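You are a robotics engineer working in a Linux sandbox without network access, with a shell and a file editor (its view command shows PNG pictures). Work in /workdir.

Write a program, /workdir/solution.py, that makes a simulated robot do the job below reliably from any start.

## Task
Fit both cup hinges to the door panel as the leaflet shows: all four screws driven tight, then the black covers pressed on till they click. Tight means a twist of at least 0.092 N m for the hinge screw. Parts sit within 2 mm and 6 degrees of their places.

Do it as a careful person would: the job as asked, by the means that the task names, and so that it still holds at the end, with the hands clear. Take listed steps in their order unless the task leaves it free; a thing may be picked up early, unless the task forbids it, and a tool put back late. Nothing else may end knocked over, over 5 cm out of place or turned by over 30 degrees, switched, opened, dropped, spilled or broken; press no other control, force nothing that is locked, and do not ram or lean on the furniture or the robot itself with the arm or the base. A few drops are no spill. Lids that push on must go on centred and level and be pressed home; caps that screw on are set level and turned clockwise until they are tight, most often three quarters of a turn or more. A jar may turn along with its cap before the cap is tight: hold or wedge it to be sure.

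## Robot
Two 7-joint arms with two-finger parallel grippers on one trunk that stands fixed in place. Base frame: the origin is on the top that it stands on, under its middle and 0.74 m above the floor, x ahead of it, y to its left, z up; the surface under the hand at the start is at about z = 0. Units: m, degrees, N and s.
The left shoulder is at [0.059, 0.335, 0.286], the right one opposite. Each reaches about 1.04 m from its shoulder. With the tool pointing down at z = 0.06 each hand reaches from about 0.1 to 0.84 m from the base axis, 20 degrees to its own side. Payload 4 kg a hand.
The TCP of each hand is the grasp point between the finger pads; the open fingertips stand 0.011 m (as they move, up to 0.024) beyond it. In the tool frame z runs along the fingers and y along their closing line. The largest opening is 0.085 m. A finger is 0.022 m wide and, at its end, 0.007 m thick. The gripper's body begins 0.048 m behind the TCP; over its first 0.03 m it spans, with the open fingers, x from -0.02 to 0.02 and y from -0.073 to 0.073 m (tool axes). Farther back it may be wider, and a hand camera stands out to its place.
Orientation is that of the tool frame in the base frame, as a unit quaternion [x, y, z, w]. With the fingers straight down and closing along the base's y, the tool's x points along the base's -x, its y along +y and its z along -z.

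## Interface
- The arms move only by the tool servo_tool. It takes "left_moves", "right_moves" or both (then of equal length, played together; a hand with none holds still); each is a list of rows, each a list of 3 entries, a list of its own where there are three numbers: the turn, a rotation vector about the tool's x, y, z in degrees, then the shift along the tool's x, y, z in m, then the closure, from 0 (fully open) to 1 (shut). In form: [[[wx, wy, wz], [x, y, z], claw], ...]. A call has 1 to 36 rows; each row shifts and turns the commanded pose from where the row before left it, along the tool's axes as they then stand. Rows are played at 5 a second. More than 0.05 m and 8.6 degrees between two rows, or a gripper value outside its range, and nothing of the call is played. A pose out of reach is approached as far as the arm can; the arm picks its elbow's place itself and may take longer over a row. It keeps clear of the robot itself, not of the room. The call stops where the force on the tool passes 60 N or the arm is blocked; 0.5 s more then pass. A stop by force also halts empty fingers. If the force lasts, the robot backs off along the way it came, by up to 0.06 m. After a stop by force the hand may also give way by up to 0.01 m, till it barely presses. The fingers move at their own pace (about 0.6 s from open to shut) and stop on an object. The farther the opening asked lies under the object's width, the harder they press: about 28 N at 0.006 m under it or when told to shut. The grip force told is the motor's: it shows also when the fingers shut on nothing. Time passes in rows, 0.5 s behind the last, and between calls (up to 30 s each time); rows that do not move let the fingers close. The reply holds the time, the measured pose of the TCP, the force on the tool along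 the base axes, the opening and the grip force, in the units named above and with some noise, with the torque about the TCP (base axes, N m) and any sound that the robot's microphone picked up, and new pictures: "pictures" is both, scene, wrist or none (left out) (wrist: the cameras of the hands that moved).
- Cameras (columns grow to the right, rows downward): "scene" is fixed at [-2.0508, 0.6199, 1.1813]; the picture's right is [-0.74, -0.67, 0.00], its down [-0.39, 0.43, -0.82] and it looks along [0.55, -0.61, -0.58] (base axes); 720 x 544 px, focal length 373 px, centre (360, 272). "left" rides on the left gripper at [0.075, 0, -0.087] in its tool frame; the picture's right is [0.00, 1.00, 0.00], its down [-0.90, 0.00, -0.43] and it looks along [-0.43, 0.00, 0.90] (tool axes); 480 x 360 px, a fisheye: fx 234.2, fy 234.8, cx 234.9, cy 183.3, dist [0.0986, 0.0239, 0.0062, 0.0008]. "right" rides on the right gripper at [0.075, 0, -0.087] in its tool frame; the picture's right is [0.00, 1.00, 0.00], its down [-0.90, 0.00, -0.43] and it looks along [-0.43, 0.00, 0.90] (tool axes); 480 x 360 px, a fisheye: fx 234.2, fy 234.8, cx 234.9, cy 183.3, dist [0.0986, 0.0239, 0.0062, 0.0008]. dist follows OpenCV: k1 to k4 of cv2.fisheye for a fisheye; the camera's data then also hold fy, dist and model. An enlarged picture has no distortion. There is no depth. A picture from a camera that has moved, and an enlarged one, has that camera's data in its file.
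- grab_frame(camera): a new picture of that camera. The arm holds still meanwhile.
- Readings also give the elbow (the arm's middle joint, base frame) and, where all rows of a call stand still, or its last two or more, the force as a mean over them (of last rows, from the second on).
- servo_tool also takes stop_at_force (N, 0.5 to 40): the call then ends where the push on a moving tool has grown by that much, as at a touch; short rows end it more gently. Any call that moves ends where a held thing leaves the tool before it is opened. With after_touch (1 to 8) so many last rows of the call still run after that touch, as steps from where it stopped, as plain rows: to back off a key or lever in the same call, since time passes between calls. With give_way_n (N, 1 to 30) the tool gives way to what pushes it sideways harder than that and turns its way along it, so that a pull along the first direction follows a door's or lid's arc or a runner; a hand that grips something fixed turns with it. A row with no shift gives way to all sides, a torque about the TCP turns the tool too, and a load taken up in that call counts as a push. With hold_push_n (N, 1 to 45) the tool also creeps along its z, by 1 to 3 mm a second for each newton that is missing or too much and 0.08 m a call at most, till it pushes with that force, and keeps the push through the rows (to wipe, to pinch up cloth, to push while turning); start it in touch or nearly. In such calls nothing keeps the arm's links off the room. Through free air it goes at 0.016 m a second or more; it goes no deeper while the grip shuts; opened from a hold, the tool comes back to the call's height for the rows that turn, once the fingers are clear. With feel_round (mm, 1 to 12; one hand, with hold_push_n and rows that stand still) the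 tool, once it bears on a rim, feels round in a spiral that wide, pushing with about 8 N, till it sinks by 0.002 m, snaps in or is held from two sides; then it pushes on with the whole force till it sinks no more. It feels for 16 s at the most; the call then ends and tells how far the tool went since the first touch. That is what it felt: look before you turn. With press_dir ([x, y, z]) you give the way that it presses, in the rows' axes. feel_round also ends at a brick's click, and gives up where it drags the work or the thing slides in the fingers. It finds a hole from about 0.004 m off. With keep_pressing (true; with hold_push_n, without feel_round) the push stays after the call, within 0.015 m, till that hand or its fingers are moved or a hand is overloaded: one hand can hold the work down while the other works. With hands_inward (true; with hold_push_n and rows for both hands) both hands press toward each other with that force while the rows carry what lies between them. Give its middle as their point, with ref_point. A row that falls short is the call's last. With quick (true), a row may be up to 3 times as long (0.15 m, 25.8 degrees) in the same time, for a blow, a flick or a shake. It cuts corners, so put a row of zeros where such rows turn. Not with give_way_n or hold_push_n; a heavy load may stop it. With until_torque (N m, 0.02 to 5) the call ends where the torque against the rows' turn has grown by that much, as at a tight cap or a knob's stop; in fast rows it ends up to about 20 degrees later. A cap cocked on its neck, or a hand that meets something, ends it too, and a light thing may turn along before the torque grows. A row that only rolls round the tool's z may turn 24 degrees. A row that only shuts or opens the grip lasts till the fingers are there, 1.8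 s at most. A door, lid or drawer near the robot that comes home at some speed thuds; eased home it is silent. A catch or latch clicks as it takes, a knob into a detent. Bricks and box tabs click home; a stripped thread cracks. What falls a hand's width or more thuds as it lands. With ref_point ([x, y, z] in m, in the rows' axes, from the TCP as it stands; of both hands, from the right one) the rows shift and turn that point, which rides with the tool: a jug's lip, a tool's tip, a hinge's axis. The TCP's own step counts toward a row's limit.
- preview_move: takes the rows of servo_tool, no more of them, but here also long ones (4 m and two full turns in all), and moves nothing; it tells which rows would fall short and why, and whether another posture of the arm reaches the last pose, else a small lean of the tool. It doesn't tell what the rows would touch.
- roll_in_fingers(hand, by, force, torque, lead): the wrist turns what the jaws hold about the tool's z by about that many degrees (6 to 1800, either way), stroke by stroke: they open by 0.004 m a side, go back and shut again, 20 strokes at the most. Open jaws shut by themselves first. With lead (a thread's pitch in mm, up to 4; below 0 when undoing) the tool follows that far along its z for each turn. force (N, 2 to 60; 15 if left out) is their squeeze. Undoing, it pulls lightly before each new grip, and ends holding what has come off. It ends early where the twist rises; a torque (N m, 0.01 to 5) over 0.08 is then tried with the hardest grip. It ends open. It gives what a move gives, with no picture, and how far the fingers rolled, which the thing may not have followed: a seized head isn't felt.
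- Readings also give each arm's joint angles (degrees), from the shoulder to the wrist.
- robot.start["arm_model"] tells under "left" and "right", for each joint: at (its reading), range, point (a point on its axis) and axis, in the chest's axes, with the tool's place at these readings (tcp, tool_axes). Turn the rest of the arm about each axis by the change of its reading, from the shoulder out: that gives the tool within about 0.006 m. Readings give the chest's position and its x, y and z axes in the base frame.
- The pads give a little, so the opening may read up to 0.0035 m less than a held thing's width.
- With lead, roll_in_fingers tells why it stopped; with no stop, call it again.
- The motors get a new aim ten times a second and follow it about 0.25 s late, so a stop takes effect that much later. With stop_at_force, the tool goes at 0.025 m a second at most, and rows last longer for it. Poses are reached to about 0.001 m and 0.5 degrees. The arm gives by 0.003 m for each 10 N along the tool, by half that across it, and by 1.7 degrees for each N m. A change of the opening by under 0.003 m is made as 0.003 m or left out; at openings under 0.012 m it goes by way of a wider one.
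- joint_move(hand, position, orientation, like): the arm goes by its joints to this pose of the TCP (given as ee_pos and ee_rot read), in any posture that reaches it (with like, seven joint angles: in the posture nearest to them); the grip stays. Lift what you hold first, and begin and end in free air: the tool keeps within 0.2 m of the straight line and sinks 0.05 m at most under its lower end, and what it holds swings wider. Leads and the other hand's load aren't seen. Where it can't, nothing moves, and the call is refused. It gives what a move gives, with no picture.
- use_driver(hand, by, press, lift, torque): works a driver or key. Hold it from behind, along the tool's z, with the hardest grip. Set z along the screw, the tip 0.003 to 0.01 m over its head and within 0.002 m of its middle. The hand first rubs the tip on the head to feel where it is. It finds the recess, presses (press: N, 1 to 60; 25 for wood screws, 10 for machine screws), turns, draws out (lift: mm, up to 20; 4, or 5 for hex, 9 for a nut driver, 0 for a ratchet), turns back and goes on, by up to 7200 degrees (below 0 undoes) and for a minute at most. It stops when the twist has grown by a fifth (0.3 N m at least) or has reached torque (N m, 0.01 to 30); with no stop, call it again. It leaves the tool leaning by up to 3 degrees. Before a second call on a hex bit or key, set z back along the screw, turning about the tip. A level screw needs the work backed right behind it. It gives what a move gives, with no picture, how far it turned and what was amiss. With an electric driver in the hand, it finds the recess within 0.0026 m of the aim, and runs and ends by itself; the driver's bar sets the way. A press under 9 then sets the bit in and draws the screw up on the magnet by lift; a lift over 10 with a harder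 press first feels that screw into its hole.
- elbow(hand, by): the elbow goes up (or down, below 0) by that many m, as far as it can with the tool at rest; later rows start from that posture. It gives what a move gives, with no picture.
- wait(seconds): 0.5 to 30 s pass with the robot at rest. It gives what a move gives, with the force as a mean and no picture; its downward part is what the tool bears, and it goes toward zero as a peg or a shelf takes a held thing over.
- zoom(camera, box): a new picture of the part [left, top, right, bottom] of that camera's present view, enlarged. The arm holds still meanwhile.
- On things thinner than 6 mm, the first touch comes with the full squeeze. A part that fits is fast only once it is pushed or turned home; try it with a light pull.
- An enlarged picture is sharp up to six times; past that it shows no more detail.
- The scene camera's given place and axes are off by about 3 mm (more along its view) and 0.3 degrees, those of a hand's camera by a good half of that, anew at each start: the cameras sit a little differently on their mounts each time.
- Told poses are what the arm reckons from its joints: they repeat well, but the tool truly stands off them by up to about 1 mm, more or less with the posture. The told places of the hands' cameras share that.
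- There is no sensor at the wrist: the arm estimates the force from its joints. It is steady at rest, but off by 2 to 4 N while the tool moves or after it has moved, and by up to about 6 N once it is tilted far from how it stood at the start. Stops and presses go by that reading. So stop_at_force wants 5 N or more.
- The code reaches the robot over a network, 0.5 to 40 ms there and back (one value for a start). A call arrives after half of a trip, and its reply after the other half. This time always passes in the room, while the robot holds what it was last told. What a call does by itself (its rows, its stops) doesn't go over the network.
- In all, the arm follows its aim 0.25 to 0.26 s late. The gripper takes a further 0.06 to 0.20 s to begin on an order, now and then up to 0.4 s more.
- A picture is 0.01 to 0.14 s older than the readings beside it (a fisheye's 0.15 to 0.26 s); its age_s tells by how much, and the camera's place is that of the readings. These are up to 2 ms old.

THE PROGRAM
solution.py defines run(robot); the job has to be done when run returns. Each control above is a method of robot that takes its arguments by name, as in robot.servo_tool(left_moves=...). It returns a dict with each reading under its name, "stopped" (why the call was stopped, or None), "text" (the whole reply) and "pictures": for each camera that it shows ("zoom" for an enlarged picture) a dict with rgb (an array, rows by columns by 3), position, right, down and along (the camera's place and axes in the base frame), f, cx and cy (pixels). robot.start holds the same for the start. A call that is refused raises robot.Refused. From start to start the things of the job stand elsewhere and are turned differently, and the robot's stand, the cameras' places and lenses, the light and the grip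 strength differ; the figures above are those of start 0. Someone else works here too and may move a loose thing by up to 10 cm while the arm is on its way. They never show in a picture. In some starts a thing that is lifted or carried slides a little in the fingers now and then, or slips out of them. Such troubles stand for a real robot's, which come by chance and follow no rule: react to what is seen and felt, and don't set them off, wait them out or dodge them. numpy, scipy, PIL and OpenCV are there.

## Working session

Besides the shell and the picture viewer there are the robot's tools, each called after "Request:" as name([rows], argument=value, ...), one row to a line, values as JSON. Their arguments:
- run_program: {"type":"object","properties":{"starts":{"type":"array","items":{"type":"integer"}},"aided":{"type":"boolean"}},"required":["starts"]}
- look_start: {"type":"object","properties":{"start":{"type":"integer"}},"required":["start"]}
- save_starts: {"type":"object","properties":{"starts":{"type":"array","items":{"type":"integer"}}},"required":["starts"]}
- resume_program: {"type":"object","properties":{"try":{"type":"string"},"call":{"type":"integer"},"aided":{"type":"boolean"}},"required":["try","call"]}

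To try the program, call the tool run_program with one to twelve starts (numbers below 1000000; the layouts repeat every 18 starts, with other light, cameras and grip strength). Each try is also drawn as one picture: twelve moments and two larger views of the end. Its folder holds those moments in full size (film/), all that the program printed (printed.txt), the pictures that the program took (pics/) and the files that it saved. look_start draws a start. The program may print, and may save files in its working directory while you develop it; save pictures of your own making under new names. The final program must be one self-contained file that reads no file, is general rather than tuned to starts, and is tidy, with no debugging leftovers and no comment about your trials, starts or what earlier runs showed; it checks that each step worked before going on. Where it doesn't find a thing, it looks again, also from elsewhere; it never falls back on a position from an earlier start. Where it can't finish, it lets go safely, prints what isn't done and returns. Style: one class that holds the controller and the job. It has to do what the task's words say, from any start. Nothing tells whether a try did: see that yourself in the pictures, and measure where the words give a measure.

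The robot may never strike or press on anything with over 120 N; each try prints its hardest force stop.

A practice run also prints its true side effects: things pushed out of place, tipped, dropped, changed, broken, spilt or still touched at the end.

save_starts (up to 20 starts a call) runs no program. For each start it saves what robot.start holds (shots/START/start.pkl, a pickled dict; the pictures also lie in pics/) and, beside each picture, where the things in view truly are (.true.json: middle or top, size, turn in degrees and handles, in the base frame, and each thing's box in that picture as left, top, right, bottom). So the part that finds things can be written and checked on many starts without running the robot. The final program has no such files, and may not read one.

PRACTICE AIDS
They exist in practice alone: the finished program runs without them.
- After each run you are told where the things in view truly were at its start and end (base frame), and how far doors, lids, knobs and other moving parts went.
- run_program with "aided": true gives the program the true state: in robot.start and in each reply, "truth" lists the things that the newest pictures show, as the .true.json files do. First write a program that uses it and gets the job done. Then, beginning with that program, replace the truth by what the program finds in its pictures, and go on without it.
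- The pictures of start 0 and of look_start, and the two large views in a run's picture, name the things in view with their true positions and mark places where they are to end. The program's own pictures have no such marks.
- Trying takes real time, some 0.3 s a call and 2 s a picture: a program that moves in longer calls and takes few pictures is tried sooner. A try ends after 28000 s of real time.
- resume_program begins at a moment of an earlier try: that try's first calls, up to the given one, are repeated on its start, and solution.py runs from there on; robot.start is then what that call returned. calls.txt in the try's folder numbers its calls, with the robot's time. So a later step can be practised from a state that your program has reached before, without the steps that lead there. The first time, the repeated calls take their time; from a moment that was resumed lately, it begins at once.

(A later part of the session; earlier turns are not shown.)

```bash
cd /workdir && cat src/e_room.py
```

```text
# ---------------------------------------------------------------- room to move

def hand_spheres(opening):
    """Spheres (x, y, z, radius) in the tool's frame that fill the fingers, wrist and camera."""
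    half, end = opening / MM / 2, pad_end(opening) / MM
    finger = [(x, half + 3.5, end - back, 3.5) for x in (-7.5, 0, 7.5) for back in (3.5, 11, 19, 27)]
    finger += [(0, half + 8, end - 32, 10), (0, half + 18, end - 48, 15), (0, half / 2 + 8, end - 62, 20),
               (0, half / 2 + 40, -72, 16)]
    body = [(0, 0, -100, 39), (0, 0, -130, 42), (0, 0, -165, 45), (0, 0, -200, 45), (0, 0, -235, 45),
            (0, 0, -270, 46), (0, 0, -310, 50), (82, 0, -102, 25), (50, 0, -125, 25)]
    return np.array(finger + [(x, -y, z, radius) for x, y, z, radius in finger] + body) * MM


def load_spheres(model, hold):
    """Points all over a held thing's boxes, as spheres in the tool's frame."""
    points = [point for low, high in model.boxes for point in
              product(*[np.linspace(a, b, int((b - a) / 0.025) + 2) for a, b in zip(low, high)])]
    return np.column_stack([apply(hold, points), np.zeros(len(points))])


def carried(frames, spheres):
    """The spheres of a tool at each of its frames."""
    centres = spheres[:, :3] @ frames[..., :3, :3].swapaxes(-1, -2) + frames[..., None, :3, 3]
    return np.concatenate([centres, np.broadcast_to(spheres[:, 3:], centres.shape[:-1] + (1,))], -1)


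def link_spheres(shoulder, elbow, wrist):
    """Spheres along the upper arm and the forearm."""
    centres = np.stack([a + (b - a) * part for a, b in ((shoulder, elbow), (elbow, wrist))
                        for part in (0.4, 0.6, 0.8, 1.0)], -2)
    return np.concatenate([centres, np.full(centres.shape[:-1] + (1,), 0.048)], -1)


def boxes_of(things):
    return [(shifted(thing.frame, thing.frame[:3, :3] @ (low + high) / 2), (high - low) / 2)
            for thing in things for low, high in thing.model.boxes]


def gaps(spheres, boxes, margin):
    """How far each sphere is from the nearest box; boxes over margin below it don't count."""
    flat = spheres.reshape(-1, 4)
    result, bottom = np.full(len(flat), 1.0), flat[:, 2] - flat[:, 3] - margin
    for frame, half in boxes:
        near = np.flatnonzero(bottom < frame[2, 3] + np.abs(frame[2, :3]) @ half)
        outside = np.abs((flat[near, :3] - frame[:3, 3]) @ frame[:3, :3]) - half
        distance = np.linalg.norm(np.maximum(outside, 0), axis=1) + np.minimum(outside.max(1, initial=-1), 0)
        result[near] = np.minimum(result[near], distance - flat[near, 3])
    return result.reshape(spheres.shape[:-1])


def screened(point, eye, boxes, margin):
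    """Whether one of the boxes, grown by the margin, holds a point or hides it from the eye."""
    bodies = [np.column_stack([np.vstack([np.eye(3), -np.eye(3)]), -np.tile(half + margin, 2)]) @ inverse(frame)
              for frame, half in boxes]
    return hidden(point[None], eye, bodies)[0]


def strain(arm, frames, spheres, boxes):
    """The cost of each row of tool frames for an arm with its elbow up: infinite where one of them
    is out of reach or has no room, and high near the limits of the joints."""
    upper, fore, last = arm.lengths
    wrist = frames[..., :3, 3] - last * frames[..., :3, 2]
    reach, along = np.linalg.norm(wrist - arm.shoulder, axis=-1, keepdims=True), unit(wrist - arm.shoulder)
    foot = np.minimum((upper ** 2 - fore ** 2 + reach ** 2) / (2 * reach), upper)
    elbow = arm.shoulder + along * foot + unit(UP - along * along[..., 2:]) * np.sqrt(upper ** 2 - foot ** 2)
    forearm = np.einsum('...i,...ij', unit(wrist - elbow), frames[..., :3, :3])
    bend, roll, reach = np.degrees(np.arccos(forearm[..., 2])), np.abs(heading(forearm)), reach[..., 0]
    cost = (((reach - 0.5) / 0.22) ** 4 + (np.maximum(roll - 135, 0) / 30) ** 2
            + (np.maximum(np.abs(bend - 62) - 35, 0) / 18) ** 2)
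    cost = np.where((reach > 0.26) & (reach < 0.715) & (bend < 120), cost, np.inf).max(1)
    near = np.isfinite(cost)
    spheres = np.concatenate([carried(frames[near], spheres), link_spheres(arm.shoulder, elbow[near], wrist[near])], 2)
    gap = gaps(spheres, boxes + arm.fence, 0).min((1, 2), initial=1)
    cost[near] += np.where(gap < 0, np.inf, 3 * np.maximum(1 - gap / (8 * MM), 0) ** 2)
    return cost


def path(centre, start, goal, height, bend, haste, count):
    """Tool poses from start to goal: up to the height, across, and down again. With bend they go
    round the centre, with haste the tool hangs straight on the way. The first and the last five
    are on the upright legs."""
    ends = np.array([start, goal])
    ends[:, 2] = np.maximum(ends[:, 2], height)
    across, offsets = np.linspace(*ends, count + 1), ends[:, :2] - centre[:2]
    part = np.linspace(0, 1, count + 1) ** (1 + haste)
    across[:, 4] = start[4] * part[::-1] + goal[4] * part
    if bend:
        radius = np.linspace(*np.linalg.norm(offsets, axis=1), count + 1)
        angle = np.radians(np.linspace(*heading(offsets), count + 1))
        across[:, :2] = centre[:2] + (radius * [np.cos(angle), np.sin(angle)]).T
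    return np.vstack([np.linspace(start, ends[0], 6)[:-1], across, np.linspace(ends[1], goal, 6)[1:]])


def route(arm, joints, start, goal, spheres, boxes):
    """The best way between two tool frames that keeps the arm inside its limits and clear of
    the boxes: its frames, its cost and the joint angles at its end. None if there is no way."""
    start, goal = tool_pose(start), tool_pose(goal)
    turn = wrap(goal[3] - start[3])
    for winding in (turn, turn - np.copysign(360, turn)):
        goal[3] = start[3] + winding
        count = int(max(np.linalg.norm(goal[:3] - start[:3]) / 0.025, np.linalg.norm(goal[3:] - start[3:]) / 7.5)) + 1
        poses = np.array([path(arm.shoulder, start, goal, min(start[2], goal[2]) + rise, bend, haste, count)
                          for rise in (0, 0.025, 0.06, 0.12, 0.2, 0.3) for bend in (True, False)
                          for haste in ((0, 2) if max(abs(start[4]), abs(goal[4])) > 30 and count > 8 else (0,))])
        frames = tool_frames(poses)
        angles, places, misses = follow(arm, np.tile(joints, (len(poses), 1)), frames)
        slack = np.degrees(np.minimum(angles - arm.limits[:, 0], arm.limits[:, 1] - angles)).min(2)
        able = (slack >= min(3, slack[0, 0] - 0.5)).all(1) & (misses < 0.01).all(1)
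        if not able.any():
            continue
        frames, angles, slack = frames[able], angles[able], slack[able]
        links = link_spheres(arm.shoulder, places[able][..., 3, :], places[able][..., 5, :])
        gap = gaps(np.concatenate([carried(frames, spheres), links], 2), boxes + arm.fence, 0.025).min(2)
        margins = np.minimum(np.minimum(np.arange(count + 1), np.arange(count, -1, -1)) + 1, 4) * 3 * MM
        needed = np.concatenate([[min(gap[0, 0] - MM, 0)] * 5, margins, [0] * 5])
        cost = (np.linalg.norm(np.diff(frames[..., :3, 3], axis=1), axis=2).sum(1)
                + 0.05 * np.abs(np.diff(angles, axis=1)).sum((1, 2))
                + 0.5 * np.maximum(1 - gap[:, 5:-5].min(1) / 0.025, 0)
                + np.maximum(1 - slack[:, 5:].min(1) / 20, 0) ** 2 + 2 * np.maximum(1 - slack[:, -1] / 25, 0) ** 2
                + (angles[:, -1, 2] / 1.5) ** 4 + 3 * np.clip(1 - angles[:, 5:, 5].min(1) / 0.4, 0, 1) ** 2)
        cost[(gap < needed).any(1)] = np.inf
        if np.isfinite(cost.min()):
            return Item(frames=frames[cost.argmin()], cost=cost.min(), joints=angles[cost.argmin(), -1])
    return None


# ---------------------------------------------------------------- ways to hold the parts

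def grasp(model, point, yaw, pitch, spot, width, opening, cost, final=True):
    """A hold in which a point of the resting part, given from its place on the table, lies at a
    spot of the tool. Only a final one serves to fit the part; the others can set it aside."""
    hold = placed(spot) @ inverse(tool_frames([*point, yaw, pitch])) @ model.rest
    return Item(hold=hold, spot=np.array(spot), width=width * MM, opening=opening * MM, cost=cost, final=final)


def low_spot(depth, pitch, width, aside=0):
    """The spot of the pads that lies depth over their lowest point: at their end or corner."""
    inset = depth / (abs(np.sin(np.radians(pitch))) + np.cos(np.radians(pitch)))
    return np.array([-np.sign(pitch) * (11 - inset) if pitch else aside, 0, pad_end(width * MM) / MM - inset]) * MM


PITCHES = (0, 20, -20, 40, -35, 60)
HEAD = SCREW.rest[:3, 3]

# A part is approached from and lifted to its hover. In the fingers it is looked at in its details
# (point, size); it may have slid down by its play, and have moved with its freedom.
vars(HINGE).update(hover=0.065, details=[((0, 0, 0.008), 0.05)], play=0.046, freedom='xyzY', grasps=[
    grasp(HINGE, (POST_X * MM, 0, 0.042), yaw, pitch, (0, 0, 0.01), width, 38, abs(yaw) / 150 + abs(pitch) / 25)
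    for yaw, width in ((0, 16.9), (90, 12.7), (-90, 12.7), (180, 16.9)) for pitch in PITCHES])
vars(COVER).update(hover=0.04, details=[((0, 0, 0.006), 0.04)], play=0.008, freedom='xyzY', grasps=[
    grasp(COVER, UP * 5 * MM, yaw, pitch, low_spot(3.5 if pitch else 3, pitch, width), width, width + 19,
          abs(pitch) / 40, width == 66 and not pitch)
    for yaw, width in ((0, 66), (90, 23), (-90, 23), (180, 66)) for pitch in PITCHES])
vars(DRIVER).update(hover=0.09, details=[((0, 0, 0.06), 0.05), ((0, 0, 0.205), 0.04)], play=0.024, freedom='xyzXY',
                    grasps=[grasp(DRIVER, UP * 0.205, yaw, 0, (-2 * MM, 0, 0), 42, 72, 0) for yaw in (0, 180)])
vars(SCREW).update(hover=0.03, details=[(SCREW.middle, 0.02)], play=0.004, freedom='yzX', grasps=[
    *[grasp(SCREW, HEAD, 0, pitch, low_spot(3.9, pitch, 8.9), 8.9, 20, abs(pitch - 62) / 20) for pitch in (54, 62, 70)],
    *[grasp(SCREW, HEAD, yaw, 0, low_spot(3.6, 0, 8.9, aside), 8.9, 18, 0.4, False)
      for yaw in (0, 180) for aside in (-7, 7)],
    *[grasp(SCREW, HEAD, yaw + skew, pitch, low_spot(3.6, pitch, 8.9), 8.9, 24 if skew else 18,
            abs(pitch) / 40 + abs(skew) / 20, False)
      for yaw in (0, 180) for pitch in PITCHES for skew in (0, -30, 30)],
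    *[grasp(SCREW, UP * 3.5 * MM, yaw, pitch, low_spot(3, pitch, 16.5), 16.5, 27, 2 + abs(pitch) / 30, False)
      for yaw in (-90, 90) for pitch in (0, 20, -20)]])


def fallen_hinge(pitch, face):
    """A hinge that has tipped over, so that a face of its post is on top. It is taken by the post."""
    model = lying(HINGE, pitch, (face, 0, 35), size=0.065, hover=0.05)
    post = apply(model.rest, (POST_X * MM, 0, 0.045))
    model.grasps = [grasp(model, post, yaw, lean, low_spot(5, lean, 16.9), 16.9, 34, 0.3 - abs(lean) / 200)
                    for yaw in (0, 180) for lean in (0, 25, -25, 45, -45, 60)]
    return model


HINGES = [HINGE, fallen_hinge(91, 3.65), fallen_hinge(-109.5, 16.35)]
```

```bash
cd /workdir && sed -n 1,430p src/f_job.py
```

```text
# ---------------------------------------------------------------- the robot at its job

class HingeFitter:
    """One hand works at a time while the other is parked. A step whose check fails is a setback;
    it is then begun again from a new look, with other choices."""

    def __init__(self, robot):
        self.robot, self.state, self.sounds = robot, robot.start, ''
        self.arms = {hand: arm_model(robot.start, hand) for hand in HANDS}
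        for arm, other in zip(self.arms.values(), reversed(self.arms.values())):
            arm.fence = boxes_of([Item(model=UPPER_ARM, frame=placed(other.shoulder * [1, 1, 0]))])
        self.lens = {hand: as_view(robot.start['pictures'][hand], np.eye(4)) for hand in HANDS}
        self.mount = {hand: inverse(self.tool(hand)) @ told_camera(robot.start['pictures'][hand]) for hand in HANDS}
        self.claw = {hand: 0.0 for hand in HANDS}
        self.hand, self.awake, self.parked, self.load = HANDS[0], False, False, None
        self.things, self.missed_at, self.mirages, self.dead_ends = [], [], [], []
        self.stand = self.add(STAND, np.eye(4))
        self.wall = self.add(WALL, placed((0.565, 0, 0)))
        self.unseen = self.add(UNSEEN, placed((0, 1.2, 0)))
        self.panel = self.driver = self.block = None
        self.cups = [Item(name=f'the {side} hinge', seat=placed((x * MM, y * MM, CUP_FLOOR)), hinge=None, cover=None)
                     for side, (x, y) in zip(('right', 'left'), CUPS)]
        self.holes = [Item(name=f'the {side} screw of {cup.name}', cup=cup, y=y, screw=None, tried=False, tight=False)
                      for cup in self.cups for side, y in zip(('right', 'left'), HOLES_Y)]
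        self.setbacks, self.dice = 0, np.random.default_rng(0)

    # ------------------------------------------------------------ readings and what is known

    def call(self, name, **arguments):
        try:
            reply = getattr(self.robot, name)(**arguments)
        except self.robot.Refused as refusal:
            raise Trouble(f'{name} was refused: {refusal}')
        if 'left_ee_pos' in reply:
            self.state = reply
        self.sounds += str(reply.get('heard') or '')
        return reply

    def reading(self, name, hand=None):
        return np.array(self.state[f'{hand or self.hand}_{name}'])

    def tool(self, hand=None):
        frame = placed(self.reading('ee_pos', hand))
        frame[:3, :3] = Rotation.from_quat(self.reading('ee_rot', hand)).as_matrix()
        return frame

    def joints(self, hand=None):
        return np.radians(self.reading('joint angles', hand))

    def add(self, model, frame, score=1.0):
        """Notes a thing. Its seat is its frame on the panel once it is fitted there."""
        self.things.append(Item(model=model, frame=frame, score=score, seat=None, examined=False, moves=0))
        return self.things[-1]

    def miss(self, thing, point):
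        """Forgets a thing, which is to be looked for round a point."""
        self.things.remove(thing)
        self.missed_at.append(point[:2])

    def loose(self, model):
        return [thing for thing in self.things if thing.model.name == model.name and thing.seat is None]

    def fitted(self):
        return [thing for thing in self.things if thing.seat is not None]

    def fix(self, thing, seat):
        thing.frame, thing.seat = self.panel.frame @ seat, seat

    def move_panel(self, frame):
        self.panel.frame = frame
        for thing in self.fitted():
            self.fix(thing, thing.seat)

    def move_block(self, frame):
        self.block.frame, self.driver.frame = frame, frame @ DRIVER.rest

    @staticmethod
    def flange(cup, y=0.0):
        """The frame on the panel's face under a point of a hinge's flange."""
        return cup.seat @ placed((FLANGE_X * MM, y * MM, PANEL_TOP - CUP_FLOOR))

    def obstacles(self, *spared):
        """The boxes of all that stands about, but for faint sightings."""
        spared += (self.load.thing,) if self.load else ()
        return boxes_of(thing for thing in self.things if thing not in spared and thing.score > 0.11)

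    def spheres(self, hand):
        """The room that a hand takes as it is now."""
        spheres = hand_spheres(min(self.reading('opening', hand), 0.085))
        if self.load and hand == self.hand:
            return np.vstack([spheres, load_spheres(self.load.thing.model, self.load.hold)])
        return spheres

    def pads(self):
        return [(fingers(round(self.reading('opening') / MM)), self.tool())]

    def in_hand(self):
        return [(self.load.thing.model, self.tool() @ self.load.hold)] if self.load else []

    # ------------------------------------------------------------ moving

    def rows(self, frames):
        steps = [inverse(first) @ second for first, second in zip([self.tool(), *frames], frames)]
        return [[Rotation.from_matrix(step[:3, :3]).as_rotvec(degrees=True).tolist(), step[:3, 3].tolist(),
                 self.claw[self.hand]] for step in steps]

    def play(self, frames, **options):
        """Takes the tool through frames and lets it come to rest. Tells whether a wanted touch
        ended the move."""
        rows, stopped = self.rows([*frames, frames[-1], frames[-1]]), None
        while rows and not stopped:
            stopped = self.call('servo_tool', **{f'{self.hand}_moves': rows[:36]}, **options)['stopped']
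            rows = rows[36:]
        if stopped:
            self.call('wait', seconds=0.6)
        if self.load and self.reading('opening') < self.load.grasp.width - 4 * MM:
            thing, self.load = self.load.thing, None
            self.miss(thing, self.tool()[:3, 3])
            raise Trouble(f'the {thing.model.name} slipped out of the fingers')
        if stopped and not options:
            raise Trouble(f'a move was stopped: {stopped}')
        return bool(stopped)

    def slide(self, frame, step=0.02, **options):
        return self.play(between(self.tool(), frame, step), **options)

    def rise(self, height, step=0.015):
        self.slide(shifted(self.tool(), UP * height), step)

    def feel(self, height, force=8, step=4 * MM):
        """Goes straight up or down until it touches or has come that far. Tells whether it touched."""
        return self.slide(shifted(self.tool(), UP * height), step, stop_at_force=force)

    def settle(self, frame, point, tolerance):
        """Goes to a frame and corrects until a point of the tool is where that frame puts it."""
        self.slide(frame, 0.012)
        for _ in range(10):
            error = apply(frame, point) - apply(self.tool(), point)
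            if np.linalg.norm(error * [1, 1, 0.3]) < tolerance:
                break
            self.slide(shifted(self.tool(), 0.6 * error))

    def grip(self, opening):
        claw = float(np.clip(1 - opening / 0.085, 0, 1))
        if claw != self.claw[self.hand]:
            self.claw[self.hand] = claw
            self.play([self.tool()])

    def would_fall_short(self, frames):
        rows = self.rows([*frames[5:-1:len(frames) // 36 + 1], frames[-1]])
        return f'{self.hand} hand would fall short' in self.call('preview_move', **{f'{self.hand}_moves': rows})

    def travel(self, goal):
        """Takes the hand to a frame by a way that is clear."""
        way = route(self.arms[self.hand], self.joints(), self.tool(), goal, self.spheres(self.hand), self.obstacles())
        if way and not self.would_fall_short(way.frames):
            self.parked = False
            for leg in (way.frames[5:6], way.frames[6:-5], [goal]):
                corners = [self.tool(), *leg]
                if not alike(corners[0], corners[-1], 3 * MM, 2):
                    self.play([frame for a, b in zip(corners, corners[1:]) for frame in between(a, b, 0.035, 8)])
        if not alike(self.tool(), goal, 8 * MM, 4):
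            self.dead_ends.append(goal)
            raise Trouble('the arm has no clear way to its goal')

    def raise_elbow(self):
        """Undoes the sideways drift of the elbow that long moves leave behind."""
        shoulder_bend, swivel = np.degrees(self.joints()[1:3])
        if 30 < abs(swivel) and (shoulder_bend > 0 or abs(swivel) < 60):
            self.call('elbow', hand=self.hand, by=0.2)

    def park(self):
        """Takes the hand up and aside, and leaves the arm in its plain posture."""
        if self.parked:
            return
        shoulder, bearing = self.arms[self.hand].shoulder * [1, 1, 0], 55 * SIDE[self.hand]
        frame = tool_frames([*shoulder + 0.36 * direction(bearing) + 0.35 * UP, bearing + 180, 0])
        try:
            self.travel(frame)
            self.raise_elbow()
        except Trouble:
            self.feel(0.36 - self.tool()[2, 3], 15, 0.03)
            outward = (self.tool()[:3, 3] - shoulder) * [1, 1, 0]
            self.slide(shifted(self.tool(), 0.3 * unit(outward) - outward), 0.03)
        if not alike(self.tool(), frame, 0.02, 5) or np.abs(self.joints()[[2, 4]]).max() > 0.6:
            self.call('joint_move', hand=self.hand, position=frame[:3, 3].tolist(), like=[-bearing, 10, 0, 90, 0, 80, 0],
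                      orientation=Rotation.from_matrix(frame[:3, :3]).as_quat().tolist())
        self.parked = True

    def use(self, hand):
        if hand != self.hand:
            self.park()
            self.hand = hand

    def choose(self, options):
        """The cheapest option whose hand can go through all its stops. An option has a hand, a cost
        and stops (frame, spheres, boxes). After setbacks the costs are shaken, to try other ways."""
        best, ways, found = None, {}, 0
        for option in options:
            option.total = option.cost + (option.hand != self.hand) * 0.4 + self.dice.random() * min(self.setbacks, 4) * 0.3
        for option in sorted(options, key=lambda option: option.total):
            if found >= 4 or len(ways) > 80 or best and option.total > best.total - 0.3:
                break
            joints, frame, key = self.joints(option.hand), self.tool(option.hand), option.hand.encode()
            for goal, spheres, boxes in option.stops:
                key += goal.tobytes()
                if key not in ways:
                    ways[key] = route(self.arms[option.hand], joints, frame, goal, spheres, boxes)
                if ways[key] is None:
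                    break
                option.total += ways[key].cost + 3 * sum(alike(goal, end, 0.015, 8) for end in self.dead_ends)
                joints, frame = ways[key].joints, goal
            else:
                found += 1
                best = option if best is None or option.total < best.total else best
        return best

    def plan(self, options):
        """Chooses among options; if none can be reached, again from a better posture."""
        if not self.load:
            self.raise_elbow()
        option = self.choose(options)
        if options and not option:
            self.raise_elbow() if self.load else self.park()
            option = self.choose(options)
        return option

    # ------------------------------------------------------------ seeing

    def camera(self):
        return self.tool() @ self.mount[self.hand]

    def overview(self):
        """The upper part of the hand camera's picture, where the fingers are not in the way."""
        picture = self.call('grab_frame', camera=self.hand)['pictures'][self.hand]
        return as_view({**picture, 'rgb': picture['rgb'][:205]}, self.camera(), self.in_hand())

    def closeup(self, point, size, in_front=None):
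        """An enlarged picture that reaches by size to all sides of a point."""
        local, lens = apply(inverse(self.camera()), point), self.lens[self.hand]
        pixels = lens_pixels(lens, (local[:2] + circle(2 * size, corners=4)) / local[2])
        corners = np.clip([pixels.min(0), pixels.max(0)], 0, lens.rgb.shape[1::-1])
        picture = self.call('zoom', camera=self.hand, box=[int(value) for value in corners.flat])['pictures']['zoom']
        return as_view(picture, self.camera(), self.pads() + self.in_hand() if in_front is None else in_front)

    def calibrate(self):
        """Finds how far the camera sits off its told place, from where it shows the open pads."""
        tool, model = self.tool(), fingers(round(self.reading('opening') / MM, 1))
        views = [self.closeup(apply(tool, (0.011, side * 0.0455, -0.007)), 0.018, ()) for side in (-1, 1)]
        shifts = (grid((4, 5, 5), 1) * [1, 0.6, 1.4] * MM) @ tool[:3, :3].T
        frame, score = best_shift(model, tool, shifts, views, 'xyz', (5, 2, 1), axes=tool)
        if score > 0.17:
            self.mount[self.hand] = inverse(frame) @ self.camera()

    def look_at(self, point, distances, slant, yaws, leans=(0, 12, -12, 25, -25, 40)):
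        """Brings a camera to one of the distances from a point, which it then sees at a slant
        from the fingers' direction. Of the leans of its sight line, small ones are preferred."""
        ray, options, boxes = np.array([-np.sin(np.radians(slant)), 0, np.cos(np.radians(slant))]), [], self.obstacles()
        sights = list(product(distances, yaws, leans))
        screens = boxes_of(thing for thing in self.things if thing.model in (HINGE, DRIVER, BLOCK, RACK, LEAFLET, STAND))
        for hand in (self.hand,) if self.load else HANDS:
            eye, spheres = self.mount[hand][:3, 3], self.spheres(hand)
            frames = np.array([tool_frames([*point, yaw, slant + lean]) @ placed(-eye - distance * ray)
                               for distance, yaw, lean in sights])
            costs = strain(self.arms[hand], frames[:, None], spheres + [0, 0, 0, 5 * MM], boxes)
            options += [Item(hand=hand, stops=[(frame, spheres, boxes)],
                             cost=cost + (lean / 20) ** 2 + 3 * (distance / distances[0] - 1)
                             + 3 * screened(point + UP * 5 * MM, apply(frame, eye), screens, 2 * MM))
                        for frame, cost, (distance, _, lean) in zip(frames, costs, sights) if cost < np.inf]
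        option = self.plan(options)
        if option is None:
            raise Trouble('no camera can be brought over the place')
        self.use(option.hand)
        self.travel(option.stops[0][0])

    def look_over(self, point):
        self.look_at(np.array([*point[:2], 0]), (0.41, 0.46, 0.58), 8, range(0, 360, 90))
        if not self.load:
            self.grip(0.085)
        return self.overview()

    def find(self, model, spots, level, step, sure):
        """Looks down on one spot after another until a large thing shows. Gives its frame and the views."""
        views = []
        for spot in spots:
            views.append(self.look_over(spot))
            centre = np.array([*spot[:2], 0])
            guesses = scan(model, [placed(centre, yaw) for yaw in range(-60, 61, 4)], views[-1],
                           placed(centre + UP * level), 0.25, step, 4)
            frame, score = best_fit(refine(model, guess, views[-1:], blurs=(2, 1)) for guess in guesses)
            if score > sure:
                return frame, views
        raise Trouble(f'the {model.name} was not found')

    def find_panel(self, spots):
        frame, views = self.find(PANEL, spots, PANEL_TOP, 3 * MM, 0.38)
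        self.panel = self.panel or self.add(PANEL, frame)
        self.move_panel(frame)
        return views

    def find_furnishings(self, views):
        """Finds what stands round the panel, and frees the room that was unseen until then."""
        centre = self.panel.frame[:3, 3]
        leaflets = [placed(centre + (0.17, 0, 0), yaw, 36.2) for yaw in (-4, 0, 4)]
        fits = {LEAFLET: sweep(LEAFLET, leaflets, views, (0.1, 0.15, 0)),
                RACK: sweep(RACK, [placed(centre + (0.03, -0.43, 0))], views, (0.12, 0.12, 0)),
                SCREW_BLOCK: sweep(SCREW_BLOCK, [placed(centre - (0.19, 0, 0))], views, (0.07, 0.12, 0)),
                DRIVER: orange_handle(placed(centre + (0.05, 0.22, 0)) @ DRIVER.rest, views, 0.15)}
        if min(score for _, score in fits.values()) < 0.11:
            raise Trouble('not all that stands round the panel was found')
        things = {model: self.add(model, frame) for model, (frame, _) in fits.items()}
        self.driver = things[DRIVER]
        self.block = self.add(BLOCK, footing(DRIVER, self.driver.frame))
        self.add(HAND_TOOLS, self.block.frame)
        self.wall.frame = placed((things[LEAFLET].frame[0, 3] + 0.19, 0, 0))
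        self.unseen.frame = placed((0, things[RACK].frame[1, 3] - 0.1, 0))

    def tiles(self, point):
        """Four enlarged pictures that cover the table round a point, with their middles."""
        centres = [np.array([*point[:2] + shift, 0]) for shift in rectangle(0.16, 0.16)]
        return [(self.closeup(centre, 0.105), centre) for centre in centres]

    def support(self, model, point, eye):
        """Where a part rests, on a cover, the panel or the table, that seems to rest at a point of the table."""
        sight = (eye - point - UP * model.level) / (eye[2] - model.level)
        for thing in self.loose(COVER) * (model is SCREW) + [self.panel]:
            low, high = thing.model.boxes[0]
            spot = point + sight * (thing.frame[2, 3] + high[2])
            if (np.abs(apply(inverse(thing.frame), spot)) < high)[:2].all():
                return spot
        return point

    def on_rim(self, point, margin):
        """Whether a point is at an edge of the panel or at one of its cups."""
        local = apply(inverse(self.panel.frame), point)[:2]
        return (abs((np.abs(local) - PANEL.boxes[0][1][:2]).max()) < margin
                or min(np.linalg.norm(local - cup.seat[:2, 3]) for cup in self.cups) < 0.026 + margin)

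    def note(self, model, frame, score, eye, screens, margin):
        """Keeps a sighting of a loose part, unless something known stands there."""
        def near(other, place):
            return np.linalg.norm((apply(place, other.middle) - apply(frame, model.middle))[:2]) < 0.45 * model.size

        point = footing(model, frame)[:3, 3] + UP * model.level
        if screened(point, eye, boxes_of(screens), margin) or not -0.07 < point[0] < self.wall.frame[0, 3]:
            return
        score *= 0.6 ** sum(kind is model and near(kind, place) for kind, place in self.mirages)
        twins = [thing for thing in self.loose(model) if near(thing.model, thing.frame)]
        if not twins:
            self.add(model, frame, score)
        elif score > twins[0].score:
            vars(twins[0]).update(model=model, frame=frame, score=score)

    def find_parts(self, tiles, hinges):
        """Notes the hinges, of the given models, and the covers and screws that the tiles show."""
        screens = [thing for thing in self.things if thing is not self.panel
                   and not any(thing in self.loose(model) for model in (HINGE, COVER, SCREW))]
        for models in (hinges, [COVER]):
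            wanted = 2 - sum(thing.model is models[0] for thing in self.fitted())
            for model, (view, centre) in product(models * (wanted > 0), tiles):
                eye = view.frame[:3, 3]
                for guess in sightings(model, centre, 0, view, 0.1, MM, 5):
                    point = footing(model, guess)[:3, 3]
                    guess = shifted(guess, self.support(model, point, eye) - point)
                    frame, score = refine(model, guess, [view], blurs=(2, 1), share=1)
                    if score > 0.24:
                        score *= 0.6 if self.on_rim(footing(model, frame)[:3, 3], 0.01) else 1
                        self.note(model, frame, score, eye, screens, -2 * MM)
            for thing in sorted(self.loose(models[0]), key=lambda thing: -thing.score)[wanted:]:
                self.things.remove(thing)
            screens += self.loose(HINGE)
        for view, centre in tiles:
            eye = view.frame[:3, 3]
            for point, strength in specks(view, centre + UP * SCREW.level, 0.11):
                foot = self.support(SCREW, point - UP * SCREW.level, eye)
                doubtful = self.on_rim(foot, 0.006) or screened(point, eye, boxes_of(self.loose(COVER)), 4 * MM)
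                self.note(SCREW, placed(foot) @ SCREW.rest, strength * (0.6 if doubtful else 1), eye, screens, 3 * MM)

    def survey_spots(self):
        y, shake = self.panel.frame[1, 3], self.dice.uniform(-0.02, 0.02, 2) * min(self.setbacks, 2)
        return [shake + spot for spot in ((0.42, y + 0.11), (0.12, y + 0.11), (0.12, y - 0.21), (0.42, y - 0.21))]

    def survey(self):
        views, tiles = self.find_panel([(0.36, y) for y in (0.15, 0.5, -0.2, 0.7, -0.5)]), []
        x, y = self.panel.frame[:2, 3]
        views.append(self.look_over((min(x + 0.05, 0.42), y + 0.24)))
        for spot in self.survey_spots():
            views.append(self.look_over(spot))
            tiles += self.tiles(spot)
        views.append(self.look_over((min(x + 0.03, 0.42), y - 0.4)))
        self.move_panel(refine(PANEL, self.panel.frame, views, blurs=(2, 1), share=0)[0])
        self.find_furnishings(views)
        self.find_parts(tiles, [HINGE])

    def search(self, spots):
        """Looks for loose parts round the spots, from well over whatever may stand there."""
        if self.tool()[2, 3] < 0.15:
            self.feel(0.05)
        tiles = []
        for spot in spots:
            self.look_over(spot)
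            tiles += self.tiles(spot)
        self.find_parts(tiles, HINGES)

    def locate(self, thing):
        """Takes a close look at a loose part. Tells whether it is there; if not, it is forgotten."""
        model, middle = thing.model, apply(thing.frame, thing.model.middle)
        view = self.closeup(middle, model.size)
        frame, score = match(model, thing.frame, view, 0.017)
        if model is SCREW:
            score *= glitter(view, frame) > 0.04
        else:
            sight = (view.frame[:3, 3] - middle) / (view.frame[2, 3] - middle[2])
            askew = best_fit(refine(model, shifted(frame, sight * rise), [view], 'xyzXYZ', blurs=(5, 3, 1.5))
                             for rise in (-0.012, 0, 0.012))
            frame, score = askew if askew[1] > 1.2 * score else (frame, score)
        if score > model.sure:
            vars(thing).update(frame=frame, score=1.0, examined=True)
            return True
        self.mirages.append((model, thing.frame))
        if thing.score > 0.1:
            self.miss(thing, middle)
        else:
            self.things.remove(thing)
        return False

    def locate_driver(self):
        """Takes a close look at the driver's top from over it. Tells whether it is there."""
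```

```bash
cd /workdir && sed -n 431,840p src/f_job.py
```

```text
        view = self.closeup(apply(self.driver.frame, UP * 0.19), DRIVER.size)
        frame, score = match(DRIVER, self.driver.frame, view, 0.02)
        there = score > DRIVER.sure and orange_handle(frame, [view], 0)[1] > 0.15
        if not there:
            frame, _ = orange_handle(self.driver.frame, [self.look_over(self.driver.frame[:3, 3])], 0.13)
        self.move_block(footing(DRIVER, frame))
        return there

    def locate_panel(self, seat):
        """Corrects the panel's place from a close look at one of its seats."""
        point, parts = seat[:3, 3], [(PANEL, np.eye(4))] + [(thing.model, thing.seat) for thing in self.fitted()]
        wide, near = [self.closeup(apply(self.panel.frame, point), size) for size in (0.09, 0.035)]
        frame, _ = best_shift(joined(parts, point, 0.12), self.panel.frame, grid((0.012, 0.012, 0), 1.5 * MM),
                              [wide], 'xyZ', share=0)
        frame, score = refine(joined(parts, point, 0.03), frame, [near], 'xy', share=0.4)
        if score < 0.25:
            self.find_panel([self.panel.frame[:2, 3] + shift for shift in ((0, 0), (0, 0.1), (0, -0.1))])
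            raise Trouble('the panel is not where it was seen')
        self.move_panel(frame)

    def locate_load(self):
        """Finds how the held thing sits in the fingers. Tells whether it is still held well."""
        load, model, tool = self.load, self.load.thing.model, self.tool()
        views = [self.closeup(apply(tool @ load.hold, point), size, self.pads()) for point, size in model.details]
        frame, score = best_shift(model, tool @ load.hold, -UP * np.linspace(-0.4, 1, 71)[:, None] * model.play, views,
                                  model.freedom, (5, 3, 1.5), axes=placed(yaw=tool_pose(tool)[3]), share=0)
        load.hold = inverse(tool) @ frame
        return score > model.sure and alike(load.hold, load.grasp.hold, 0.6 * model.play + MM, 8)

    def locate_screw(self, hole):
        """Tells whether a screw shows in a hole, and notes how deep it is in."""
        seat = self.flange(hole.cup, hole.y)
        view = self.closeup(apply(self.panel.frame @ seat, UP * 8 * MM), 0.018)
        frame, score = best_shift(SCREW, self.panel.frame @ seat @ (STANDING + DRIVEN) / 2, grid((0, 0, 5.5 * MM), 0.5 * MM),
                                  [view], 'xy', others=[(thing.model, thing.frame) for thing in (self.panel, hole.cup.hinge)])
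        found = inverse(self.panel.frame @ seat) @ frame
        if score > SCREW.sure and np.linalg.norm(found[:2, 3]) < 2.5 * MM:
            hole.screw = hole.screw or self.add(SCREW, frame)
            self.fix(hole.screw, seat @ found)
        elif hole.screw:
            self.miss(hole.screw, frame[:3, 3])
            hole.screw = None
        return hole.screw is not None

    # ------------------------------------------------------------ taking and setting down

    def arrivals(self, hand, grasp_, hold, goals, boxes):
        """The options to bring a part, so held, to goals. A goal has the part's frame, a cost,
        and the shifts from there along which the tool comes in."""
        ways = np.array([[shifted(goal.frame @ inverse(hold), shift) for shift in goal.way] for goal in goals])
        spheres = np.vstack([hand_spheres(grasp_.width), hand_spheres(min(grasp_.width + 7 * MM, 0.085))])
        costs = strain(self.arms[hand], ways, spheres, boxes)
        return [(goal, way[0], cost + goal.cost) for goal, way, cost in zip(goals, ways, costs) if cost < np.inf]

    def transfers(self, thing, frame, goals, final):
        """The options to take a thing from a frame and bring it to one of the goals."""
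        model, boxes, options = thing.model, self.obstacles(thing), []
        all_boxes = boxes + boxes_of([Item(model=model, frame=frame)])
        for grasp_, hand in product(model.grasps, HANDS):
            if final and not grasp_.final:
                continue
            tool, spread = frame @ inverse(grasp_.hold), hand_spheres(grasp_.opening)
            way = np.array([shifted(tool, UP * model.hover * part) for part in (1, 0.5, 0)])
            cost = strain(self.arms[hand], way[None], np.vstack([spread, hand_spheres(grasp_.width)]), boxes)[0]
            if cost < np.inf:
                laden = np.vstack([hand_spheres(grasp_.width), load_spheres(model, grasp_.hold)])
                options += [Item(hand=hand, thing=thing, grasp=grasp_, goal=goal, cost=grasp_.cost + cost + more,
                                 stops=[(way[0], spread, all_boxes), (entry, laden, boxes)])
                            for goal, entry, more in self.arrivals(hand, grasp_, grasp_.hold, goals(grasp_.hold), boxes)]
        return options

    def rests(self, model):
        """Goals that set a part down on a free place of the panel."""
        frames, boxes = [], self.obstacles(self.panel, self.stand)
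        for x, y in product((-0.055, -0.01), (-0.09, 0, 0.09)):
            point = apply(self.panel.frame, (x, y, PANEL_TOP))
            if gaps(np.array([[*point, 0.04]]), boxes, 0)[0] > 0:
                frames += [placed(point, yaw) @ model.rest for yaw in range(0, 360, 30)]
        return [Item(frame=frame, cost=0, way=[UP * model.hover, UP * 2 * MM]) for frame in frames]

    def pick(self, model):
        """The loose part to take next; looks for one if none is known. A screw is too small
        to be sure of from afar."""
        for _ in range(12):
            if self.missed_at:
                self.search([self.missed_at.pop()])
            if not self.loose(model):
                self.search(self.survey_spots())
            if not self.loose(model):
                break
            thing = max(self.loose(model), key=lambda part: part.score)
            if model is not SCREW or thing.examined:
                return thing
            thing.score *= 0.8
            self.look_at(apply(thing.frame, model.middle), (0.16, 0.19, 0.24), 17, range(0, 360, 30))
            if self.locate(thing):
                return thing
        raise Trouble(f'no loose {model.name} was found')

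    def relay(self, thing, goals=None):
        """The option to move a thing onto the panel, so that it lies well for the goals, if any."""
        rests = self.rests(thing.model)
        for rest in rests if goals else ():
            rest.cost = min((option.cost for option in self.transfers(thing, rest.frame, goals, True)), default=np.inf)
        rests = [rest for rest in rests if rest.cost < np.inf]
        return self.plan(self.transfers(thing, thing.frame, lambda hold: rests, False)) if rests else None

    def make_room(self, thing):
        """The option to move a loose part that hems a thing in."""
        near = [other for model in (HINGE, COVER) for other in self.loose(model)
                if other is not thing and difference(other.frame, thing.frame)[0] < 0.1]
        return near and self.relay(min(near, key=lambda other: difference(other.frame, thing.frame)[0]))

    def fetch(self, model, goals):
        """Takes up a part so that it can be brought to one of the goals. Where it lies badly for
        that, it is first set down on the panel in a better way."""
        for _ in range(5):
            if self.load:
                return
            thing = self.driver if model is DRIVER else self.pick(model)
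            option = direct = self.plan(self.transfers(thing, thing.frame, goals, True))
            if model is not DRIVER and not (direct and direct.total < 5 + 2 * thing.moves):
                option = self.relay(thing, goals) or direct or self.make_room(thing)
            if not option:
                thing.score *= 0.5
                break
            if self.take(option) and option is not direct:
                option.thing.moves += 1
                self.set_down([option.goal])
        if not self.load:
            raise Trouble(f'no way to take the {model.name} was found')

    def take(self, option):
        """Takes up a thing, unless a close look shows that it lies otherwise than was thought."""
        thing, grasp_, model, planned = option.thing, option.grasp, option.thing.model, option.thing.frame
        self.use(option.hand)
        self.grip(min(grasp_.opening, self.reading('opening')))
        self.travel(option.stops[0][0])
        self.grip(grasp_.opening)
        if not (self.locate_driver() if model is DRIVER else self.locate(thing)) or not alike(planned, thing.frame, 0.01, 12):
            return False
        target = thing.frame @ inverse(grasp_.hold)
        self.settle(shifted(target, UP * model.hover * (0.4 if model is SCREW else 0.9)), grasp_.spot, MM)
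        self.feel(target[2, 3] + 2 * MM - self.tool()[2, 3], step=3 * MM)
        if self.tool()[2, 3] < target[2, 3] + 4 * MM:
            self.settle(target, grasp_.spot, (0.35 if model is SCREW else 0.8) * MM)
            miss = (apply(inverse(self.tool()) @ target, grasp_.spot) - grasp_.spot) * [1, 0, 1]
            self.grip(0)
            if abs(self.reading('opening') - grasp_.width) < 2.5 * MM:
                self.load = Item(thing=thing, grasp=grasp_, hold=shifted(grasp_.hold, miss))
                self.rise(model.hover, 0.008)
                return True
            self.grip(grasp_.opening)
        self.dead_ends.append(option.stops[0][0])
        self.rise(target[2, 3] + model.hover - self.tool()[2, 3])
        raise Trouble(f'the fingers did not get hold of the {model.name}')

    def bring(self, goals):
        """Carries the load to where the way in to the best of the goals begins. Gives that goal."""
        load, boxes, spheres = self.load, self.obstacles(), self.spheres(self.hand)
        option = self.plan([Item(hand=self.hand, goal=goal, cost=cost, stops=[(entry, spheres, boxes)])
                            for goal, entry, cost in self.arrivals(self.hand, load.grasp, load.hold, goals, boxes)])
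        if option is None:
            raise Trouble(f'no way to bring the {load.thing.model.name} was found')
        self.travel(option.stops[0][0])
        return option.goal

    def present(self, model, goals):
        """Fetches a part, brings it to one of the goals and makes sure how it is held. Gives the goal."""
        self.fetch(model, goals)
        goal = self.bring(goals(self.load.hold))
        if not self.locate_load():
            self.put_aside()
            raise Trouble(f'the {model.name} did not sit well in the fingers')
        return goal

    def height_over(self, frame, point=np.zeros(3)):
        return (apply(self.tool() @ self.load.hold, point) - apply(frame, point))[2]

    def hover(self, frame, height, point=np.zeros(3), tolerance=0.5 * MM):
        """Brings the load over a frame and down to a height, with its given point precisely in place.
        After setbacks it aims a little aside. Tells whether it got there without a touch."""
        aside = self.dice.uniform(-1, 1, 3) * [1, 1, 0] * min(self.setbacks, 4) * 0.25 * MM
        target = shifted(frame @ inverse(self.load.hold), aside + UP * height)
        self.slide(shifted(target, UP * max(self.height_over(frame, point) - height, 0)), 0.012)
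        if self.feel(height - self.height_over(frame, point)):
            return False
        self.settle(target, apply(self.load.hold, point), tolerance)
        return True

    def insert(self, frame, height, slack, point=np.zeros(3), force=6):
        """Lowers the load from a height into its frame. If it stops short by more than the slack,
        it is lifted clear again."""
        if self.hover(frame, height, point, slack / 7):
            self.feel(-height - 4 * MM, force, min(height / 6, 2 * MM))
        if self.height_over(frame, point) > slack:
            self.rise(height + 0.01, 4 * MM)
            raise Trouble(f'the {self.load.thing.model.name} did not go in')

    def release(self, spare, height):
        """Opens the fingers by so much and lifts them off. Gives the thing."""
        load, self.load = self.load, None
        load.thing.frame = self.tool() @ load.hold
        self.grip(load.grasp.width + spare)
        self.rise(height, 6 * MM)
        return load.thing

    def set_down(self, goals):
        goal, model = self.bring(goals), self.load.thing.model
        if self.hover(goal.frame, 4 * MM, tolerance=MM):
            self.feel(-(4.5 if model is SCREW else 8) * MM, 6, MM)
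        vars(self.release(0.012, model.hover)).update(frame=goal.frame, examined=False)

    def put_aside(self):
        """Sets the load down on the panel or where it came from; the driver goes into its block."""
        thing = self.load.thing
        if thing is self.driver:
            self.return_driver()
        else:
            self.set_down(self.rests(thing.model) + [Item(frame=thing.frame, cost=2, way=[UP * thing.model.hover, UP * 2 * MM])])

    # ------------------------------------------------------------ the steps of the job

    def fit_hinge(self, cup):
        def goals(hold):
            frame = self.panel.frame @ cup.seat
            aside = (frame @ inverse(hold))[:3, 1] * (0.06 if abs(hold[1, 1]) > 0.7 else 0.045)
            return [Item(frame=frame, cost=0, way=[side * aside + UP * 0.06, UP * 0.06, UP * 0.03, UP * 0]) for side in (-1, 1)]

        self.present(HINGE, goals)
        self.locate_panel(cup.seat @ placed(UP * (PANEL_TOP - CUP_FLOOR)))
        seat = self.panel.frame @ cup.seat
        self.insert(seat, PANEL_TOP - CUP_FLOOR + 3 * MM, 4 * MM, force=8)
        hinge = self.release(0.02, HINGE.hover)
        view = self.closeup(apply(seat, UP * HINGE.level), HINGE.size)
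        frame, score = best_fit(refine(HINGE, turned(seat, yaw) @ LEAN, [view], blurs=(5, 3, 1.5),
                                       others=[(PANEL, self.panel.frame)]) for yaw in (-6, 0, 6))
        hinge.model, hinge.frame = HINGE, frame
        if score < HINGE.sure or not alike(frame, seat @ LEAN, 3 * MM, 1.5 + 0.2 * self.setbacks):
            raise Trouble('the hinge does not sit true in its cup')
        cup.hinge, cup.seat = hinge, turned(cup.seat, wrap(heading(frame[:3, 0]) - heading(seat[:3, 0])))
        self.fix(hinge, cup.seat @ LEAN)

    def stand_screw(self, hole):
        seat = self.flange(hole.cup, hole.y)

        def goals(hold):
            frames = [(turned(self.panel.frame @ seat @ STANDING, yaw), yaw) for yaw in range(-150, 181, 30)]
            return [Item(frame=frame, cost=(yaw / 120) ** 2, yaw=yaw,
                         way=[side * frame[:3, 1] * 0.03 + UP * 0.025, UP * 0.025, UP * 0])
                    for frame, yaw in frames for side in (-1, 1)]

        if hole.tried and not self.load:
            self.look_at(apply(self.panel.frame @ seat, UP * 8 * MM), (0.18, 0.22), 12, range(0, 360, 30), (-30, 30))
            self.locate_panel(seat)
            hole.tried = self.locate_screw(hole)
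            if hole.tried:
                return
        goal = self.present(SCREW, goals)
        entry = self.tool()
        self.locate_panel(seat)
        self.insert(turned(self.panel.frame @ seat @ STANDING, goal.yaw), 4.7 * MM, 1.7 * MM, SCREW_TIP, 5)
        hole.screw, hole.tried = self.release(7 * MM, 0.025), True
        self.slide(entry, 0.012)
        self.fix(hole.screw, seat @ STANDING)
        self.locate_panel(seat)
        if not self.locate_screw(hole):
            raise Trouble('the screw did not stay in its hole')

    def drive_screw(self, hole):
        seat = self.flange(hole.cup, hole.y)

        def goals(hold):
            frames = [turned(self.panel.frame @ hole.screw.seat, yaw) for yaw in range(0, 360, 30)]
            return [Item(frame=frame, cost=0.5 * (1 + (frame @ inverse(hold))[0, 0]),
                         way=[UP * 0.035 - (frame @ inverse(hold))[:3, 0] * 0.018, UP * 0.012, -UP * 0.012])
                    for frame in frames]

        yaw = heading(self.present(DRIVER, goals).frame[:3, 0])
        self.locate_panel(seat)
        if not self.locate_screw(hole):
            raise Trouble('the screw is no longer in its hole')
        head = apply(hole.screw.frame, UP * 2.1 * MM)
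        if not self.hover(placed(head, yaw), 7 * MM):
            self.rise(0.01)
            raise Trouble('the driver touched something on its way down')
        self.sounds = ''
        self.call('use_driver', hand=self.hand, by=7200, press=12, lift=5, torque=0.13)
        deepest, clicked = self.tool(), 'click' in self.sounds
        self.withdraw()
        self.locate_load()
        if not clicked or (deepest @ self.load.hold)[2, 3] > (self.panel.frame @ seat @ DRIVEN)[2, 3] + 2 * MM:
            raise Trouble('the screw was not driven home')
        hole.tight = True
        self.fix(hole.screw, seat @ DRIVEN)
        self.fix(hole.cup.hinge, hole.cup.seat)

    def withdraw(self):
        """Eases the bit out of the screw, so that it doesn't lift the panel."""
        for _ in range(5):
            self.rise(2 * MM, MM)
        self.rise(0.03, 0.005)

    def return_driver(self):
        home = self.block.frame @ DRIVER.rest
        aside = -(home @ inverse(self.load.hold))[:3, 0] * 0.025
        self.bring([Item(frame=home, cost=0, way=[aside + UP * 0.1, UP * 0.08, UP * 0])])
        self.locate_load()
        frame, score = match(BLOCK, self.block.frame, self.closeup(apply(self.block.frame, UP * BLOCK.level), BLOCK.size), 0.02)
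        if score < BLOCK.sure:
            spots = [self.block.frame[:2, 3] + shift for shift in ((0, 0), (-0.08, 0), (0, -0.08))]
            self.block.frame = self.find(BLOCK, spots, BLOCK.level, 2 * MM, 0.3)[0]
            raise Trouble('the tool block is not where it was seen')
        self.block.frame = frame
        self.insert(frame @ DRIVER.rest, 0.07, 6 * MM)
        self.release(0.03, 0.06)
        self.move_block(frame)

    def fit_cover(self, cup):
        seat = self.flange(cup)

        def goals(hold):
            frame = self.panel.frame @ seat
            back = -frame[:3, 0] * 0.012
            return [Item(frame=turned(frame, yaw), yaw=yaw, cost=0.5 * (1 + (turned(frame, yaw) @ inverse(hold))[0, 0]),
                         way=[back + UP * 0.075, back + UP * 0.02, UP * 0.011, UP * 0]) for yaw in (0, 180)]

        for sighting in self.loose(SCREW):
            self.things.remove(sighting)
        goal = self.present(COVER, goals)
        self.locate_panel(seat)
        frame, self.sounds = turned(self.panel.frame @ seat, goal.yaw), ''
        self.slide(shifted(frame @ inverse(self.load.hold), goal.way[1]), 0.012)
        if self.hover(frame, 9 * MM, tolerance=0.3 * MM):
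            self.feel(-0.011, 6, MM)
        while ('snap' not in self.sounds and self.reading('force')[2] < 34
               and -4 * MM < self.height_over(frame) < 4.5 * MM):
            self.rise(-1.5 * MM)
        if 'snap' not in self.sounds:
            self.rise(0.02, 4 * MM)
            raise Trouble('the cover did not click')
        cup.cover = self.release(0.019, 0.075)
        self.fix(cup.cover, seat)

    def wake(self):
        """Lifts both hands clear, parks them, and calibrates their cameras."""
        for self.hand in HANDS:
            x, _, z = self.tool()[:3, 3]
            self.rise(max(0.33 - z, 0), 0.03)
            self.slide(shifted(self.tool(), (min(0.45 - x, 0), 0, 0)), 0.03)
        for self.hand in HANDS[::-1]:
            self.parked = False
            self.park()
            self.calibrate()
        self.awake = True

    def steps_left(self):
        """What remains to do, in its order, as (description, method, arguments)."""
        steps = [] if self.awake else [('get the arms ready', self.wake, ())]
        steps += [] if self.driver else [('find the panel and the parts', self.survey, ())]
        steps += [(f'fit {cup.name}', self.fit_hinge, (cup,)) for cup in self.cups if not cup.hinge]
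        standing = [(f'set {hole.name}', self.stand_screw, (hole,)) for hole in self.holes if not hole.screw]
        driving = [(f'tighten {hole.name}', self.drive_screw, (hole,)) for hole in self.holes if not hole.tight]
        if self.load and self.load.thing is self.driver and (standing or not driving):
            steps.append(('put the driver back', self.return_driver, ()))
        return steps + standing + driving + [(f'press the cover on {cup.name}', self.fit_cover, (cup,))
                                             for cup in self.cups if not cup.cover]

    def start_afresh(self):
        """Puts the load aside and takes the arm back to its plain posture."""
        if self.load:
            self.put_aside()
        self.park()

    def let_go(self):
        """Sets the load down right where it is, by touch, and lifts the hand clear."""
        if self.load:
            self.feel(-self.tool()[2, 3])
            self.release(0.015, 0.08)
        self.park()

    def attempt(self, description, step, arguments=()):
        try:
            step(*arguments)
        except Trouble as trouble:
            print(f'Trying to {description}: {trouble}.')
            return False
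        return True

    def run(self):
        for _ in range(120):
            if not self.steps_left() or self.setbacks > 15:
                break
            if self.attempt(*self.steps_left()[0]):
                self.setbacks, self.dead_ends = 0, []
            else:
                self.setbacks += 1
                if self.setbacks % 4 == 0:
                    self.attempt('start afresh', self.start_afresh)
        if not self.attempt('clear the hands', self.start_afresh):
            self.attempt('let go', self.let_go)
        for description, _, _ in self.steps_left():
            print(f'Not done: {description}.')


def run(robot):
    HingeFitter(robot).run()
```

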